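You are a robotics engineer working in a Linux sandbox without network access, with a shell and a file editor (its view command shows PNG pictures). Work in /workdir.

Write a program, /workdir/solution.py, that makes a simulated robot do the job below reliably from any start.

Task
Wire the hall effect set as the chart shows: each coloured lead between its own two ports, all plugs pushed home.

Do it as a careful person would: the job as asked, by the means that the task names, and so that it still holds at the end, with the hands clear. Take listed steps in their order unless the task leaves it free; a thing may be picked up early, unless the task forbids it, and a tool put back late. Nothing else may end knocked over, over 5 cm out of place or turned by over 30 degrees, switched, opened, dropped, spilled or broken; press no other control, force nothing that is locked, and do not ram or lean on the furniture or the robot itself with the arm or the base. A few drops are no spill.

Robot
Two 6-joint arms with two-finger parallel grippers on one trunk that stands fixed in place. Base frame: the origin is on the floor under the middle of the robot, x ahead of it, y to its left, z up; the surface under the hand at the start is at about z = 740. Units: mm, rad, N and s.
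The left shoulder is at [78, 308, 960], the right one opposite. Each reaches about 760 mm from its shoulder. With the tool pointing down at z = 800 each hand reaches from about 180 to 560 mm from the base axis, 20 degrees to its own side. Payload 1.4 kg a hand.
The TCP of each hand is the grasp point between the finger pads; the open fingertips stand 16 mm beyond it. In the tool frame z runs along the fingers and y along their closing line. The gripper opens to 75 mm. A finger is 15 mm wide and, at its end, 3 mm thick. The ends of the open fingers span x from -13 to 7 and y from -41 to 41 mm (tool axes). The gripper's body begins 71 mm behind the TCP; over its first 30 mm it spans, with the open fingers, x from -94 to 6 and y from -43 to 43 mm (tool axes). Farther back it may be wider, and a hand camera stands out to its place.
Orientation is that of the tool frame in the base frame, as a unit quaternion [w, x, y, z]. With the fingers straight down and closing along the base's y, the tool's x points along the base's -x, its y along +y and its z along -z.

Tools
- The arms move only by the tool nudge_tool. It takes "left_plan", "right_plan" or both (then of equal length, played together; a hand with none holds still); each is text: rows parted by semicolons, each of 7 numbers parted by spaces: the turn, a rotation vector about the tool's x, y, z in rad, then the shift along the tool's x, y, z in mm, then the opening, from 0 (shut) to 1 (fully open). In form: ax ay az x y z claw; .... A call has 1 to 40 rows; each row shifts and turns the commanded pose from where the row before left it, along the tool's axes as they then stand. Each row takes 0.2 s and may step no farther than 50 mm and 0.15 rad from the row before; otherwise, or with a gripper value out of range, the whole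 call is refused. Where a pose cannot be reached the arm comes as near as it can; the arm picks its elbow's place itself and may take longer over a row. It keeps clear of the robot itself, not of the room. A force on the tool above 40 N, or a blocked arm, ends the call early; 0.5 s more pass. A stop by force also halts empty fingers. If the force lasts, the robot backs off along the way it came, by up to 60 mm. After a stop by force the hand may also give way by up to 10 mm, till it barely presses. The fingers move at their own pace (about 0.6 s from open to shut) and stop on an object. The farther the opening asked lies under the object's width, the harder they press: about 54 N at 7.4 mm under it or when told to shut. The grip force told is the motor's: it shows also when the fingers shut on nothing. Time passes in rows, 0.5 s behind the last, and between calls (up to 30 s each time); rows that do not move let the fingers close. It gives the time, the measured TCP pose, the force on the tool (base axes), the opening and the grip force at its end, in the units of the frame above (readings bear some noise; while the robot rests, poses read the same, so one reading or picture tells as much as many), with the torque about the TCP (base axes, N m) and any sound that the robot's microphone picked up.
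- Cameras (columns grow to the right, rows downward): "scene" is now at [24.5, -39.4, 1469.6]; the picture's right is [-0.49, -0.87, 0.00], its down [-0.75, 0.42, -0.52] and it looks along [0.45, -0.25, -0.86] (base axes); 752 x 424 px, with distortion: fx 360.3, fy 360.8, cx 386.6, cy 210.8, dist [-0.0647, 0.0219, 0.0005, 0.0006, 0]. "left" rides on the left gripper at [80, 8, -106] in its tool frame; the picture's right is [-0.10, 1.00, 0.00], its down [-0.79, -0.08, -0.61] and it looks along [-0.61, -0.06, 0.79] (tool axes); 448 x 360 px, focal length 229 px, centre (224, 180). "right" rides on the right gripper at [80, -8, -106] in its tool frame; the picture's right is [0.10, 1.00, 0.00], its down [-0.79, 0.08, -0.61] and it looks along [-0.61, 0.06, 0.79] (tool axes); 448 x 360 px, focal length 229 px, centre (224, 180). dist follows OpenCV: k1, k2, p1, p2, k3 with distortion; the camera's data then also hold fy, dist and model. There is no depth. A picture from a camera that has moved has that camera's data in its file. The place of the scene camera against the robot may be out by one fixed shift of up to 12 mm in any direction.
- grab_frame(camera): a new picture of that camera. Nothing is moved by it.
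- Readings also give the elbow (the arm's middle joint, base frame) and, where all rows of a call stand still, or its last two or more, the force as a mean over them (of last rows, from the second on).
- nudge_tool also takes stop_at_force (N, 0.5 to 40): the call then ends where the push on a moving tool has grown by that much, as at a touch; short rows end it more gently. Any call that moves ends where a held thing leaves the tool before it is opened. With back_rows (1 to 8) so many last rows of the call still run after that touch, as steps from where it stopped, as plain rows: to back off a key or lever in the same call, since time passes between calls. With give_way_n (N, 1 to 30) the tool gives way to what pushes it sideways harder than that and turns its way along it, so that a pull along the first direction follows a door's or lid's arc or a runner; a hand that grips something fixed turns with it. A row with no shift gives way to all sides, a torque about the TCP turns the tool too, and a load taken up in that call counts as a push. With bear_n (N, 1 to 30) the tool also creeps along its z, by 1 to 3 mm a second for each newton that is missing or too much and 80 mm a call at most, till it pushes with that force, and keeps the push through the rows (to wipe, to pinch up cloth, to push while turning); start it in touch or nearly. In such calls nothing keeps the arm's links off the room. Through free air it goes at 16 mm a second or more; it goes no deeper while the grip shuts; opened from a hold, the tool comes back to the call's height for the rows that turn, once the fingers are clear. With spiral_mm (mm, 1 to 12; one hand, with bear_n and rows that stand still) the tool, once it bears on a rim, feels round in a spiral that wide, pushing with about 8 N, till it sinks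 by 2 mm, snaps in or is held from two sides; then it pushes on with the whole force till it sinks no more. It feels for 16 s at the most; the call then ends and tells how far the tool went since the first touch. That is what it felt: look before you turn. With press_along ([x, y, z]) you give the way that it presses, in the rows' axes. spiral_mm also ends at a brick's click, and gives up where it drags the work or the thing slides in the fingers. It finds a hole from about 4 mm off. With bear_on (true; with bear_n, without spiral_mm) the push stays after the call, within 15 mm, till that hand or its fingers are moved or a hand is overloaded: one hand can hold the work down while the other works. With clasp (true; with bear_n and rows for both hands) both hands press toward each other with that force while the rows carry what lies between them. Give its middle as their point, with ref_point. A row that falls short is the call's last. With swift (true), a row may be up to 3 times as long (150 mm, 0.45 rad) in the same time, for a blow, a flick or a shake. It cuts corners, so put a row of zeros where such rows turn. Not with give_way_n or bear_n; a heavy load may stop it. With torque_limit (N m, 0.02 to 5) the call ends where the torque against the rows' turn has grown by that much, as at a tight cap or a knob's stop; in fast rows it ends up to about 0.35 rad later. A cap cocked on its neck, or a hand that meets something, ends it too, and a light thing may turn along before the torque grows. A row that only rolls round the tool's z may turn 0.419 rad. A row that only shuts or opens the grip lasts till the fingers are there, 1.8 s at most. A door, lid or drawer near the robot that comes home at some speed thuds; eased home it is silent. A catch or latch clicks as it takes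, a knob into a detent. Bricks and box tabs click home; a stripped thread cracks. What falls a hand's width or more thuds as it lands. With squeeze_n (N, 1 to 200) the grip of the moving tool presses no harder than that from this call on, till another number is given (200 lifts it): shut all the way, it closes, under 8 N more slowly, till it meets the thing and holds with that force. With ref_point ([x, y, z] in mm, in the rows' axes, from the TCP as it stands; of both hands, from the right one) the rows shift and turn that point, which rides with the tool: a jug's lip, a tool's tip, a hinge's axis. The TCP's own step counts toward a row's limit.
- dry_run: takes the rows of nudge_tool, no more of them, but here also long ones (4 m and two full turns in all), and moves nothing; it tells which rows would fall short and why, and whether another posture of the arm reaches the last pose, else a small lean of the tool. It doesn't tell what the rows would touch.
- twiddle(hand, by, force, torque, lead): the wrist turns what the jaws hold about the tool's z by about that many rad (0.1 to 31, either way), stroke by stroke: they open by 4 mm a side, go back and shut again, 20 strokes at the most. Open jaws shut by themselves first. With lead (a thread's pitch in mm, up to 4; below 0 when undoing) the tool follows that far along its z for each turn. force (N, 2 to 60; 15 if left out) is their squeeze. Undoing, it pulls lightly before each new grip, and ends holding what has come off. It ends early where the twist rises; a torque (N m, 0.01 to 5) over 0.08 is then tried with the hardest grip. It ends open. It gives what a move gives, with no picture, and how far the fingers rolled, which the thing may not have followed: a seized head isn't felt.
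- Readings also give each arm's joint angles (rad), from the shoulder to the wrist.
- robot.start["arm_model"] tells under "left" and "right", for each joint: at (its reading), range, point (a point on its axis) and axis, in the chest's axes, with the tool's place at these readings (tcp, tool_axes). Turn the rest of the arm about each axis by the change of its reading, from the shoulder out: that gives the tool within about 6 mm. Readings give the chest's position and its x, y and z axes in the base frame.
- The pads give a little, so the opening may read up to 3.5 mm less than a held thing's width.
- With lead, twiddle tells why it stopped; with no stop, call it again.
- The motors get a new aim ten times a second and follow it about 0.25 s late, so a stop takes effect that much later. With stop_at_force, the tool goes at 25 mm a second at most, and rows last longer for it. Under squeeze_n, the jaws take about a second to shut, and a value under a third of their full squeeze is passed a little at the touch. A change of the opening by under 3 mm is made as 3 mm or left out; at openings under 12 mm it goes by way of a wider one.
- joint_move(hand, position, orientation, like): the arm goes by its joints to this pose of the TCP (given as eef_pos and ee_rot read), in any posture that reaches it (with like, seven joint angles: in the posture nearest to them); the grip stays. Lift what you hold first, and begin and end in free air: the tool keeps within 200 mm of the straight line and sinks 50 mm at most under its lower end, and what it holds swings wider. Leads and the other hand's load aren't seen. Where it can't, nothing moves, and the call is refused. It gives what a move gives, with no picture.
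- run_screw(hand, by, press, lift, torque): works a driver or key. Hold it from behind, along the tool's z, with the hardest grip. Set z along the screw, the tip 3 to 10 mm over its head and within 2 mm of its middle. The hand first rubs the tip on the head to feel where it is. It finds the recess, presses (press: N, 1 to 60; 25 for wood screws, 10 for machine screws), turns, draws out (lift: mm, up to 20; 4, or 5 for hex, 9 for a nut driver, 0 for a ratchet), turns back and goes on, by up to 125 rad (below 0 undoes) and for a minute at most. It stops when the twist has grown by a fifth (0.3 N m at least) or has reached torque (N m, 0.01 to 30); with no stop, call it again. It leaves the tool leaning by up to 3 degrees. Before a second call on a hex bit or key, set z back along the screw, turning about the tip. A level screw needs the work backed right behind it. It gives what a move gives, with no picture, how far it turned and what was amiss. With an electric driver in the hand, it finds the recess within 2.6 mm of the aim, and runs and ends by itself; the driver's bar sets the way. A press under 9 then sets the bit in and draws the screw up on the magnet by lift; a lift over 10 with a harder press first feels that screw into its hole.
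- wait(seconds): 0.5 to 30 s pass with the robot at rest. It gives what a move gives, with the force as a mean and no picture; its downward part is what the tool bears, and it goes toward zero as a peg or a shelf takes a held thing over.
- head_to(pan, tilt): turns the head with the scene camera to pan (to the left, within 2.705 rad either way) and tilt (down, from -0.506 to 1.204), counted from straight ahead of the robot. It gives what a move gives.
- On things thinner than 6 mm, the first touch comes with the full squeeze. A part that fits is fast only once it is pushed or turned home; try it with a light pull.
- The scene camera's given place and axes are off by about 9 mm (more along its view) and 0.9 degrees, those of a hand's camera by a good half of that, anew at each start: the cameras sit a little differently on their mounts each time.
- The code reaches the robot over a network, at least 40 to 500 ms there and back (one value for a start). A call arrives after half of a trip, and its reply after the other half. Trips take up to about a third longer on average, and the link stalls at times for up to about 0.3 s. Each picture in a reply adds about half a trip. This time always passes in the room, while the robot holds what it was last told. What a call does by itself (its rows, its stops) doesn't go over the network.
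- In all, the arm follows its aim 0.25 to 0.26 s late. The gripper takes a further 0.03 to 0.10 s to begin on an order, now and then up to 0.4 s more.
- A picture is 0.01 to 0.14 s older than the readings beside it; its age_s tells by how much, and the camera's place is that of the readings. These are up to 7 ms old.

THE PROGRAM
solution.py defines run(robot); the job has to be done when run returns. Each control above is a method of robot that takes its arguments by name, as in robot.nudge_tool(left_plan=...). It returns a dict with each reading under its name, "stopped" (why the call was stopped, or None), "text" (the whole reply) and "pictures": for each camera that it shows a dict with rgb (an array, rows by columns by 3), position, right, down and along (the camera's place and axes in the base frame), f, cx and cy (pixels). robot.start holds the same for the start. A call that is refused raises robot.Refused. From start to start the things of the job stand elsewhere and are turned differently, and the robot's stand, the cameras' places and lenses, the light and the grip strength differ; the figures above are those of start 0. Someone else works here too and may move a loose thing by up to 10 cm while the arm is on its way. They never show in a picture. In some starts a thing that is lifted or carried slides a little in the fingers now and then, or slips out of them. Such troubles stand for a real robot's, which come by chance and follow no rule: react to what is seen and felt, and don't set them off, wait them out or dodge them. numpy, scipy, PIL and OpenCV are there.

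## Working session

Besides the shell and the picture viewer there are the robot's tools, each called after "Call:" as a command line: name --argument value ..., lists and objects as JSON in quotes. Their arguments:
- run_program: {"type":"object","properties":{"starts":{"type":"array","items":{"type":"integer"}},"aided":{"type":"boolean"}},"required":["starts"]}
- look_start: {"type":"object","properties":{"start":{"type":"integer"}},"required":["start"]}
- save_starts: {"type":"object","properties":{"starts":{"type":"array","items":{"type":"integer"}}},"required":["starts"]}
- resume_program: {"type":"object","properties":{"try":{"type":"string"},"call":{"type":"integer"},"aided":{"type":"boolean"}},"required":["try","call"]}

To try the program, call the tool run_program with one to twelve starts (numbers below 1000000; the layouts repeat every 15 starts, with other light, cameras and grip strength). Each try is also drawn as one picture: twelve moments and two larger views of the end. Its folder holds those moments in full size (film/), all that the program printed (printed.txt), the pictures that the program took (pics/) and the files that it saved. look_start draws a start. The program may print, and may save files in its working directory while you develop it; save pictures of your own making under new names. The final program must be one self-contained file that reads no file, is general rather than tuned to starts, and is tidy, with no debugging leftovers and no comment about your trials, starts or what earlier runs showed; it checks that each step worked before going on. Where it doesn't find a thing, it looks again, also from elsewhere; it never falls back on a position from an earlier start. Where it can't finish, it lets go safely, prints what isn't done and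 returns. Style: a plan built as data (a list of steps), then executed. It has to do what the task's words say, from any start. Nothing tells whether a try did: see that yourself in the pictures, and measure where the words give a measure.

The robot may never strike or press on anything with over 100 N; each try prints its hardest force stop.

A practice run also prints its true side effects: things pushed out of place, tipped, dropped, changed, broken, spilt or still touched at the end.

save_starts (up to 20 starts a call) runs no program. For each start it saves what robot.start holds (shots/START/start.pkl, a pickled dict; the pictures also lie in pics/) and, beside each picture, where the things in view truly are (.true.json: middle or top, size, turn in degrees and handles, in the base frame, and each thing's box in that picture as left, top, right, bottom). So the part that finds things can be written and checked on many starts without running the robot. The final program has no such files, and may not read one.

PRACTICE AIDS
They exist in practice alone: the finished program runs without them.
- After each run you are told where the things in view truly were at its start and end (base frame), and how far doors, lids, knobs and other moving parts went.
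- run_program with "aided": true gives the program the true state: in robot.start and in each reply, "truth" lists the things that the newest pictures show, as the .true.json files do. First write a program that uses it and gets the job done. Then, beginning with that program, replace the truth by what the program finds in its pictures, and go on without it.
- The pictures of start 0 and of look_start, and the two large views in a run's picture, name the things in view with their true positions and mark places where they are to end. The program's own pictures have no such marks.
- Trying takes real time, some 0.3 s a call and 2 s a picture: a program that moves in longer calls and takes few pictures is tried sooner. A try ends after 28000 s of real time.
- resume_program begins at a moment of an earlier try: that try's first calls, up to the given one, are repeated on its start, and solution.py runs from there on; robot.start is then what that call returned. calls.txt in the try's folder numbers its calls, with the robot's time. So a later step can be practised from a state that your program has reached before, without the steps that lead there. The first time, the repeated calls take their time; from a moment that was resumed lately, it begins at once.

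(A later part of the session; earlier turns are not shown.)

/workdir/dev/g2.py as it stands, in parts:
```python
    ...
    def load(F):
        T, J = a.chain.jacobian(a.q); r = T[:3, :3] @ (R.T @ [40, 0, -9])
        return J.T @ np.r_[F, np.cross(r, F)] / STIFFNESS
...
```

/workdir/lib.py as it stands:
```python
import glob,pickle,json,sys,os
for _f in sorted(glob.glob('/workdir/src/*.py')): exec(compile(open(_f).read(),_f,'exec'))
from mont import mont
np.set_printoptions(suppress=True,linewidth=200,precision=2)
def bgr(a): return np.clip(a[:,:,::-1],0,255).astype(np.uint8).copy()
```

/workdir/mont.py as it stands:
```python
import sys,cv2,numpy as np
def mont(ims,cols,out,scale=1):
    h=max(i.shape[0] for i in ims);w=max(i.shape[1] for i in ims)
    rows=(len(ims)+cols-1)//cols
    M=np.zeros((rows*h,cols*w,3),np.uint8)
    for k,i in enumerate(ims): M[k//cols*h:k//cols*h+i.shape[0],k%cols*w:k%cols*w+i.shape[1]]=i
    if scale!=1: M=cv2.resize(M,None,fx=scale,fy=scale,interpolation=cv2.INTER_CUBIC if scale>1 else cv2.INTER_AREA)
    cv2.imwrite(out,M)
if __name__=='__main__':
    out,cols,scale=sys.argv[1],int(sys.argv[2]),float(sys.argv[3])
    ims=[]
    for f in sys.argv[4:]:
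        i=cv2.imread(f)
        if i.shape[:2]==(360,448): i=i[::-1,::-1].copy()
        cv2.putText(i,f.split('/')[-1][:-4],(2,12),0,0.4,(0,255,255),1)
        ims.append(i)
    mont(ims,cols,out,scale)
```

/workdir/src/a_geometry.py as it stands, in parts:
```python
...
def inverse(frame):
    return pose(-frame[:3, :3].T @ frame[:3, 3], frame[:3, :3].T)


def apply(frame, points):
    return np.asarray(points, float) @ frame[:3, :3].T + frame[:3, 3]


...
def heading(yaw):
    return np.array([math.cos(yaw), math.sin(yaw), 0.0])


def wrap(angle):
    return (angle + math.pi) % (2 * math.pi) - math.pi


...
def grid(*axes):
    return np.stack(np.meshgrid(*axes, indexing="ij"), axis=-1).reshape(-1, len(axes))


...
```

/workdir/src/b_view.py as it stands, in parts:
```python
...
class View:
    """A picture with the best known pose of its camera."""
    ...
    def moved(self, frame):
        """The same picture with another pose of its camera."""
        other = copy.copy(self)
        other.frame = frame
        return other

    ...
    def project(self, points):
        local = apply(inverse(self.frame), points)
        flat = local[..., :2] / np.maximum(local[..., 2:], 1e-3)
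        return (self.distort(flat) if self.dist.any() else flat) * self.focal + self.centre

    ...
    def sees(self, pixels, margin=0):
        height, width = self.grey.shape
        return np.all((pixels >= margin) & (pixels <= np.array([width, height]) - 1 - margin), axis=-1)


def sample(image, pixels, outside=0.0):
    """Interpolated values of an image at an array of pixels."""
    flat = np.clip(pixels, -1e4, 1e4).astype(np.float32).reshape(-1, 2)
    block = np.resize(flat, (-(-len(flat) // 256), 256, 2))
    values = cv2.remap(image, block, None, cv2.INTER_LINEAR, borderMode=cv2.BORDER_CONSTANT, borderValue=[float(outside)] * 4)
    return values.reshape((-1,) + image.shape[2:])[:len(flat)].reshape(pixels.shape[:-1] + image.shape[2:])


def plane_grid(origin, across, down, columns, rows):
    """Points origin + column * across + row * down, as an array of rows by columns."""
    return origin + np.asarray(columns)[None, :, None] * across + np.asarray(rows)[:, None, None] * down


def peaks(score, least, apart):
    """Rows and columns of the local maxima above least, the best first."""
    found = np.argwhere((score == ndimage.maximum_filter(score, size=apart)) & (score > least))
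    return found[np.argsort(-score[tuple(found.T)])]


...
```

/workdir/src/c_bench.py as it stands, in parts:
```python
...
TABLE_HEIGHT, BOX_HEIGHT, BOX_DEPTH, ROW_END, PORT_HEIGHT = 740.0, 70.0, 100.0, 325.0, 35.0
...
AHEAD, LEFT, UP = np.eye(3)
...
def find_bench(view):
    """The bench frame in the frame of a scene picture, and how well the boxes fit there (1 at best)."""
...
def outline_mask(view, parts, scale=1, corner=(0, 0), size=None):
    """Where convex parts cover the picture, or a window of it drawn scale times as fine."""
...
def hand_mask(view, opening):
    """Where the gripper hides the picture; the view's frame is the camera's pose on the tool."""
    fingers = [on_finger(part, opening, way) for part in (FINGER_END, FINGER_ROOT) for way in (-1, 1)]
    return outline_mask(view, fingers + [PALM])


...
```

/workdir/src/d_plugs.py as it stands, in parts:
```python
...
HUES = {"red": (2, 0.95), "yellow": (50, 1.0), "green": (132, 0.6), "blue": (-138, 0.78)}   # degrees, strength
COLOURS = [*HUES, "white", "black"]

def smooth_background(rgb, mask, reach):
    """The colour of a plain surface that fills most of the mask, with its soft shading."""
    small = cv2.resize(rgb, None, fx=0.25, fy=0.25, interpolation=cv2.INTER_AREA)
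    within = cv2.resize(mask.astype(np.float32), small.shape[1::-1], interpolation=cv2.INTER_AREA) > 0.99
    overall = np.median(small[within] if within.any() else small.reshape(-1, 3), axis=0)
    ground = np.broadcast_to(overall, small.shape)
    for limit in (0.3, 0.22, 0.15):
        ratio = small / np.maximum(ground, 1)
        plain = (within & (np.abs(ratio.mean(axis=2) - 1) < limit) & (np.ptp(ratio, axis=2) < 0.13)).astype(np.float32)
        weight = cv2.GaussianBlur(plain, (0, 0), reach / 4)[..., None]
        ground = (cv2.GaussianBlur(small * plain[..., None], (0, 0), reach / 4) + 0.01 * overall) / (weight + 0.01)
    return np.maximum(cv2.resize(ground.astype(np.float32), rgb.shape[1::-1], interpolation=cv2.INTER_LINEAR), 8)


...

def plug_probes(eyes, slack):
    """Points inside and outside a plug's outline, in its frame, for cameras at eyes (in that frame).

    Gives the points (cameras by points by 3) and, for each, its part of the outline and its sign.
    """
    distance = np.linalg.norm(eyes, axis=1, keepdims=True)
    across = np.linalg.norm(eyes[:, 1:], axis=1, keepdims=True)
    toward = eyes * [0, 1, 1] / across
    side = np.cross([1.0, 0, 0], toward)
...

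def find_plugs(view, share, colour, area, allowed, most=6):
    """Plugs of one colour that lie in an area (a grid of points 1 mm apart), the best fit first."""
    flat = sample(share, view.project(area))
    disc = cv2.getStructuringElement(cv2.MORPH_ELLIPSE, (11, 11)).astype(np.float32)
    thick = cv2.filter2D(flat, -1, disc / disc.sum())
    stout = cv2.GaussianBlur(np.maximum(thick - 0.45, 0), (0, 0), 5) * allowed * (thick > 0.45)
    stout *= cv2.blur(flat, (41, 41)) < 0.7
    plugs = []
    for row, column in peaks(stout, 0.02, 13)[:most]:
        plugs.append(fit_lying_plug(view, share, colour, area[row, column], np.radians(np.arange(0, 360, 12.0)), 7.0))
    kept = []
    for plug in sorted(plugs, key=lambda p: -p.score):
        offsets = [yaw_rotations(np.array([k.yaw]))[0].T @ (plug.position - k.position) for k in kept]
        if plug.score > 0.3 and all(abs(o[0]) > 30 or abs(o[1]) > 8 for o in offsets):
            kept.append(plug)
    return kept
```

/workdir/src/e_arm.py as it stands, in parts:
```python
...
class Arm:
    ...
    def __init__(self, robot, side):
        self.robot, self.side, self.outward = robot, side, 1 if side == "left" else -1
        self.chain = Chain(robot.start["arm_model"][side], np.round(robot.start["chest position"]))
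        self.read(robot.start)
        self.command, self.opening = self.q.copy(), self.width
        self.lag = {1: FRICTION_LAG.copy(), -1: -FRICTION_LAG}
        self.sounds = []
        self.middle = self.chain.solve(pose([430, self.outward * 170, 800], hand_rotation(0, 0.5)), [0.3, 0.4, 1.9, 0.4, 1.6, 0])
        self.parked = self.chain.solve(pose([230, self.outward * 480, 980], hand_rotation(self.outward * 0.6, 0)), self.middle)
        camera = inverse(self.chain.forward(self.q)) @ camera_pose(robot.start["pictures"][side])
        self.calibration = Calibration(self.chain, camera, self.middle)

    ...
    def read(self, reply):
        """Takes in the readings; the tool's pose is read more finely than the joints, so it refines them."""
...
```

```bash
cd /workdir && sed -i 's/self.command, self.opening = self.q.copy(), self.width/self.command, self.opening = self.q.copy(), FULL_OPENING/' src/e_arm.py && python3 - <<'E'
p='/workdir/src/d_plugs.py'; s=open(p).read()
a=s.index('def smooth_background'); b=s.index('def plug_probes')
s=s[:a]+'''def plain_ground(rgb, mask, window):
    """The colour of the plain surface that fills most of the mask, with its shading but without thin things on it."""
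    overall = np.median(rgb[mask] if mask.any() else rgb.reshape(-1, 3), axis=0)
    local = cv2.medianBlur(np.where(mask[..., None], rgb, overall).astype(np.uint8), window).astype(np.float32)
    return np.maximum(cv2.blur(local, (window // 3, window // 3)), 0.3 * overall + 1).astype(np.float32)


def colour_shares(rgb, ground):
    """For each lead colour, how much of each pixel has it (0 to 1), against a grey ground."""
    ratio = rgb / ground
    light = ratio.mean(axis=-1)
    a, b = ratio[..., 0] - (ratio[..., 1] + ratio[..., 2]) / 2, (ratio[..., 1] - ratio[..., 2]) * 0.866
    shares = {}
    for colour, (hue, strength) in HUES.items():
        cos, sin = math.cos(math.radians(hue)), math.sin(math.radians(hue))
        off = np.maximum(np.abs(b * cos - a * sin) - 0.04, 0)
        shares[colour] = (a * cos + b * sin - 1.7 * off - 0.08) / (0.7 * strength)
    tint = np.hypot(a, b)
    brightest = np.clip(255 / ground.mean(axis=-1) - 1, 0.18, 0.6)
    shares["white"] = (ratio.min(axis=-1) - 1.05) / (0.65 * brightest) - np.maximum(tint - 0.25 * light, 0) * 4
    shares["black"] = (0.72 - light) / 0.32 - np.maximum(tint - 0.1, 0) * 6
    return {colour: np.clip(share, 0, 1).astype(np.float32) for colour, share in shares.items()}


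def table_shares(view, window, hidden=0.0):
    """The colour shares of what lies on the table in front of the boxes; not a number elsewhere."""
    boxes = outline_mask(view, [grid([-1, BOX_DEPTH], [-ROW_END, ROW_END], [0, BOX_HEIGHT])])
    rows, columns = np.indices(view.grey.shape)
    rays = view.rays(np.stack([columns, rows], axis=-1))
    reach = view.frame[0, 3] + rays[..., 0] * view.frame[2, 3] / np.maximum(-rays[..., 2], 1e-3)
    on_table = (rays[..., 2] < -0.1) & (reach < BOX_DEPTH) & (boxes + hidden == 0)
    shares = colour_shares(view.rgb, plain_ground(view.rgb, on_table, window))
    return {colour: np.where(on_table, share, np.nan) for colour, share in shares.items()}


def read_chart(view):
    """The two ports of each colour, from the row of twelve dots on the chart behind the boxes; None if it is unclear."""
    slots = np.array([0, 1, 2, 4, 5, 6, 7, 8, 9, 11, 12, 13.0])
    sheet = sample(view.rgb, view.project(plane_grid(np.array([220.0, 330, 380]), -LEFT, -UP, np.arange(0, 660, 2.0), np.arange(0, 310, 2.0))))
    middle = sheet[30:130, 90:240].reshape(-1, 3)
    paper = np.median(middle[middle.sum(axis=1) >= np.median(middle.sum(axis=1))], axis=0)
    shares = colour_shares(sheet, np.broadcast_to(paper + 1, sheet.shape))
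    inked = [colour for colour in COLOURS if colour != "white"]
    dots = np.stack([cv2.GaussianBlur(shares[colour], (0, 0), 2.0) for colour in inked], axis=-1)
    spots = np.vstack([peaks(dots[..., k], 0.3, 7)[:10, ::-1] for k in range(len(inked))]).astype(float)
    lines = [a + (slots - first)[:, None] * (b - a) / apart
             for a, b in itertools.permutations(spots, 2) for apart in range(4, 14)
             if 12 < (b[0] - a[0]) / apart < 20 and abs(b[1] - a[1]) < 0.12 * (b[0] - a[0])
             for first in slots if first + apart in slots]
    if not lines:
        return None
    values = np.stack([sample(dots[..., k].copy(), np.array(lines)) for k in range(len(inked))], axis=-1)
    best = values[np.sort(values, axis=1)[:, -2:].sum(axis=(1, 2)).argmax()]
    names = [inked[ink.argmax()] if ink.max() > 0.3 else "white" for ink in best]
    chart = {colour: [port for port, name in enumerate(names) if name == colour] for colour in COLOURS}
    return chart if all(len(ports) == 2 for ports in chart.values()) else None


'''+s[b:]
s=s.replace('''    flat = sample(share, view.project(area))
''','''    flat = np.nan_to_num(sample(share, view.project(area)))
''').replace("def find_plugs(view, share, colour, area, allowed, most=6):","def find_plugs(view, share, colour, area, most=6):").replace(" * allowed * (thick"," * (thick")
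open(p,'w').write(s)
E
cat > tp.py <<'E'
from lib import *
import time
for r in sys.argv[1:]:
    st,L=pickle.load(open(f'runs/{r}/log.pkl','rb')); ims=[]
    for l in L:
        if l['kind']!='pic': continue
        T=[t for t in l['truth'] if t['name'].endswith('plug')]
        if l['cam']=='scene':
            v=View(l['pic']); B,s=find_bench(v); v=v.moved(inverse(B)@v.frame); print(read_chart(v))
            t=time.time(); S=table_shares(v,15); area=plane_grid(np.array([60,600,5.5]),-LEFT,-AHEAD,np.arange(1200.),np.arange(400.))
            for c in COLOURS: print([(p,round(p.score,2)) for p in find_plugs(v,S[c],c,area)])
            print(time.time()-t)
        else:
            v=View(l['pic'],l['frame']); B=l['bench']; S=table_shares(v,61,hand_mask(v.moved(l['mount']),l['width'])); out=[]
            for t in T:
                h=math.radians(t['yaw']+90); p=apply(inverse(B),np.array(t['centre'])-3*heading(h)); p[2]=5.5; c=t['name'].split()[0]
                if np.linalg.norm(p-v.frame[:3,3])>230 or not v.sees(v.project(p),25) or np.isnan(sample(S[c],v.project(p))): continue
                P=find_plugs(v,S[c],c,plane_grid(p+[45,45,0],-LEFT,-AHEAD,np.arange(90.),np.arange(90.)),3)
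                out.append((c,)+((tuple((P[0].position-p)[:2].round(1).tolist()),round(math.degrees(wrap(P[0].yaw-h))),round(P[0].score,2)) if P else ()))
            print(l['cam'][0],out)
        im=np.nan_to_num(np.stack([S['blue']+S['white']+S['black']*.7,S['green']+S['white']+S['yellow'],S['red']+S['white']+S['yellow']+S['black']*.7],-1),nan=.15)
        if l['cam']!='scene': ims+=[bgr(v.rgb),(im.clip(0,1)*255).astype(np.uint8)]
    mont(ims[:16],4,'v/a.png')
E
python3 tp.py 011_start6 011_start0
```

```text
{'red': [1, 4], 'yellow': [5, 9], 'green': [0, 3], 'blue': [7, 10], 'white': [8, 11], 'black': [2, 6]}
[(red plug at -58, 285, turned -23, 0.85), (red plug at -91, 208, turned -23, 0.85), (red plug at -24, -431, turned 5, 0.56), (red plug at -191, -601, turned -18, 0.32)]
[(yellow plug at -124, -262, turned -3, 0.89), (yellow plug at -119, -178, turned -3, 0.88), (yellow plug at 4, -585, turned 86, 0.67)]
[(green plug at -80, -567, turned 146, 0.66), (green plug at -26, -408, turned 24, 0.59), (green plug at -64, -333, turned 24, 0.58)]
[(blue plug at -83, 396, turned -33, 0.78), (blue plug at -129, 328, turned -27, 0.78), (blue plug at 16, -610, turned -116, 0.63)]
[(white plug at -76, -531, turned -179, 0.82), (white plug at -96, -593, turned 153, 0.71), (white plug at -191, -428, turned 169, 0.67), (white plug at -134, -428, turned 12, 0.61), (white plug at -264, -427, turned 168, 0.6)]
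[(black plug at -81, -96, turned -2, 0.93), (black plug at -77, -12, turned -1, 0.93), (black plug at -114, -513, turned 166, 0.84), (black plug at -11, -513, turned -1, 0.83), (black plug at -17, -536, turned -62, 0.67), (black plug at -79, -512, turned 16, 0.66)]
0.5924112796783447
l [('red', (-2.7, 9.6), 0, 0.98)]
l [('red', (-3.7, 9.4), 5, 0.73), ('red', (-3.5, 9.9), -1, 1.0), ('white', (-3.1, 10.5), -2, 0.74)]
l [('white', (-6.0, 9.7), 3, 0.77), ('white', (-3.6, 8.1), 0, 0.83)]
l [('red', (-4.1, 6.8), 0, 0.99), ('white', (-3.7, 7.6), 0, 0.91), ('white', (-3.5, 7.6), 0, 0.61)]
l [('red', (-4.8, 6.3), 0, 0.99), ('red', (-4.3, 6.3), -1, 1.0), ('white', (-4.7, 7.2), 0, 0.84), ('white', (0.4, 2.6), -8, 0.55)]
l [('blue', (-5.3, 6.6), 3, 0.9), ('blue', (-5.2, 6.2), 0, 0.66), ('red', (-5.4, 6.3), 0, 1.0), ('red', (-4.8, 6.4), 0, 0.99)]
l [('blue', (-5.8, 4.2), 1, 0.96), ('blue', (-5.4, 3.4), 0, 0.99)]
r [('yellow', (-8.0, 9.3), 0, 0.98), ('yellow', (-8.5, 10.2), 0, 0.74)]
r [('white', (-9.6, 6.6), 1, 0.87), ('black', (-11.6, 6.7), -2, 0.86)]
r [('white', (-8.8, 5.4), 1, 0.9), ('white', (-7.9, 4.8), -2, 0.71)]
r [('white', (-7.7, 6.5), 0, 0.69), ('white', (-7.5, 5.4), 0, 0.84), ('black', (-7.6, 5.4), 0, 0.76)]
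r [('black', (-7.9, 2.5), 0, 0.83), ('yellow', (-5.8, 4.3), 0, 0.83), ('yellow', (-5.2, 4.7), 1, 0.64)]
r [('yellow', (-6.0, 4.5), 0, 0.73), ('yellow', (-4.9, 4.8), 1, 0.96)]
r [('yellow', (-4.5, 4.8), 0, 0.96)]
{'red': [1, 4], 'yellow': [5, 9], 'green': [0, 3], 'blue': [7, 10], 'white': [8, 11], 'black': [2, 6]}
[(red plug at -115, 77, turned -12, 0.9), (red plug at -98, 161, turned -11, 0.89)]
[(yellow plug at -153, -158, turned -34, 0.94), (yellow plug at -200, -229, turned -35, 0.92), (yellow plug at 9, -598, turned 90, 0.68)]
[(green plug at -78, -313, turned -7, 0.8), (green plug at -66, -228, turned -9, 0.8), (green plug at -67, -593, turned 78, 0.46)]
[(blue plug at -111, 202, turned 1, 0.9), (blue plug at -113, 287, turned 1, 0.88), (blue plug at -5, -575, turned 83, 0.37)]
[(white plug at -335, -163, turned 90, 0.7), (white plug at -335, -53, turned -86, 0.66), (white plug at -334, -242, turned 85, 0.66), (white plug at -336, 82, turned 96, 0.62), (white plug at -336, 128, turned -95, 0.62), (white plug at -334, 193, turned -86, 0.6)]
[(black plug at -53, -74, turned 0, 0.94), (black plug at -124, -572, turned -91, 0.88), (black plug at -113, -520, turned -178, 0.77), (black plug at -12, -520, turned -4, 0.74), (black plug at -15, -551, turned -74, 0.66), (black plug at -99, -559, turned 18, 0.59)]
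0.5582625865936279
l [('white', (1.2, -3.9), 1, 0.9)]
l [('blue', (3.2, -1.8), -1, 0.94), ('blue', (2.9, -1.7), 0, 0.99), ('red', (2.1, -0.8), 0, 0.98), ('white', (3.0, -1.8), 1, 0.56)]
l [('red', (-15.7, 4.6), 2, 0.66), ('red', (0.8, 0.5), -1, 1.0), ('white', (2.3, 0.2), 1, 0.91), ('white', (1.6, 0.1), 0, 0.92)]
l [('blue', (2.0, -0.3), -1, 1.0), ('red', (1.0, 0.6), 0, 1.0), ('red', (0.6, 0.4), -1, 0.82)]
l [('blue', (2.4, 0.4), -1, 0.75), ('blue', (2.6, 0.0), -1, 0.96), ('red', (1.1, 0.9), -1, 1.0), ('white', (1.7, -0.3), -2, 0.62)]
l [('blue', (1.6, 0.0), -1, 0.99), ('blue', (1.4, -0.2), -1, 0.93), ('red', (0.2, 0.5), -1, 0.82)]
l [('blue', (2.9, -0.2), -1, 0.92)]
r [('yellow', (-12.5, -4.1), 1, 0.99), ('yellow', (-11.8, -1.1), -1, 0.64)]
r [('red', (-15.6, -2.1), -1, 0.99), ('white', (-14.2, -1.7), 0, 0.9), ('white', (-15.8, -1.9), 0, 0.92)]
r [('blue', (-15.0, -2.7), 0, 1.0), ('red', (-15.6, -2.3), 0, 0.99), ('red', (-16.1, -3.2), 0, 0.97), ('white', (-15.0, -3.7), 1, 0.91)]
r [('blue', (-13.9, -0.8), -1, 0.94), ('red', (-15.1, -0.5), -1, 1.0), ('red', (-15.9, -1.1), -1, 1.0), ('white', (-14.2, -0.9), 1, 0.81), ('white', (-15.5, -1.4), 0, 0.77), ('black', (-20.1, 0.9), 171, 0.71)]
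r []
r []
r [('yellow', (-19.2, 4.1), -2, 1.0)]
```

```bash
cd /workdir && cat > ts.py <<'E'
from lib import *
ims=[]
for r in sys.argv[1:]:
    st,L=pickle.load(open(f'runs/{r}/log.pkl','rb'))
    l=[l for l in L if l['kind']=='pic' and l['cam']=='scene'][0]
    v=View(l['pic']); B,s=find_bench(v); v=v.moved(inverse(B)@v.frame)
    S=table_shares(v,15); area=v.project(plane_grid(np.array([60,600,5.5]),-LEFT,-AHEAD,np.arange(0,1200.,1.3),np.arange(0,400.,1.3)))
    im=np.nan_to_num(np.stack([S['blue']+S['white']+S['black']*.7,S['green']+S['white']+S['yellow'],S['red']+S['white']+S['yellow']+S['black']*.7],-1),nan=.15)
    ims+=[bgr(sample(v.rgb,area)),(sample(im.astype(np.float32),area).clip(0,1)*255).astype(np.uint8)]
mont(ims,2,'v/a.png')
E
python3 ts.py 011_start6 011_start0
```

```text
(no output)
```

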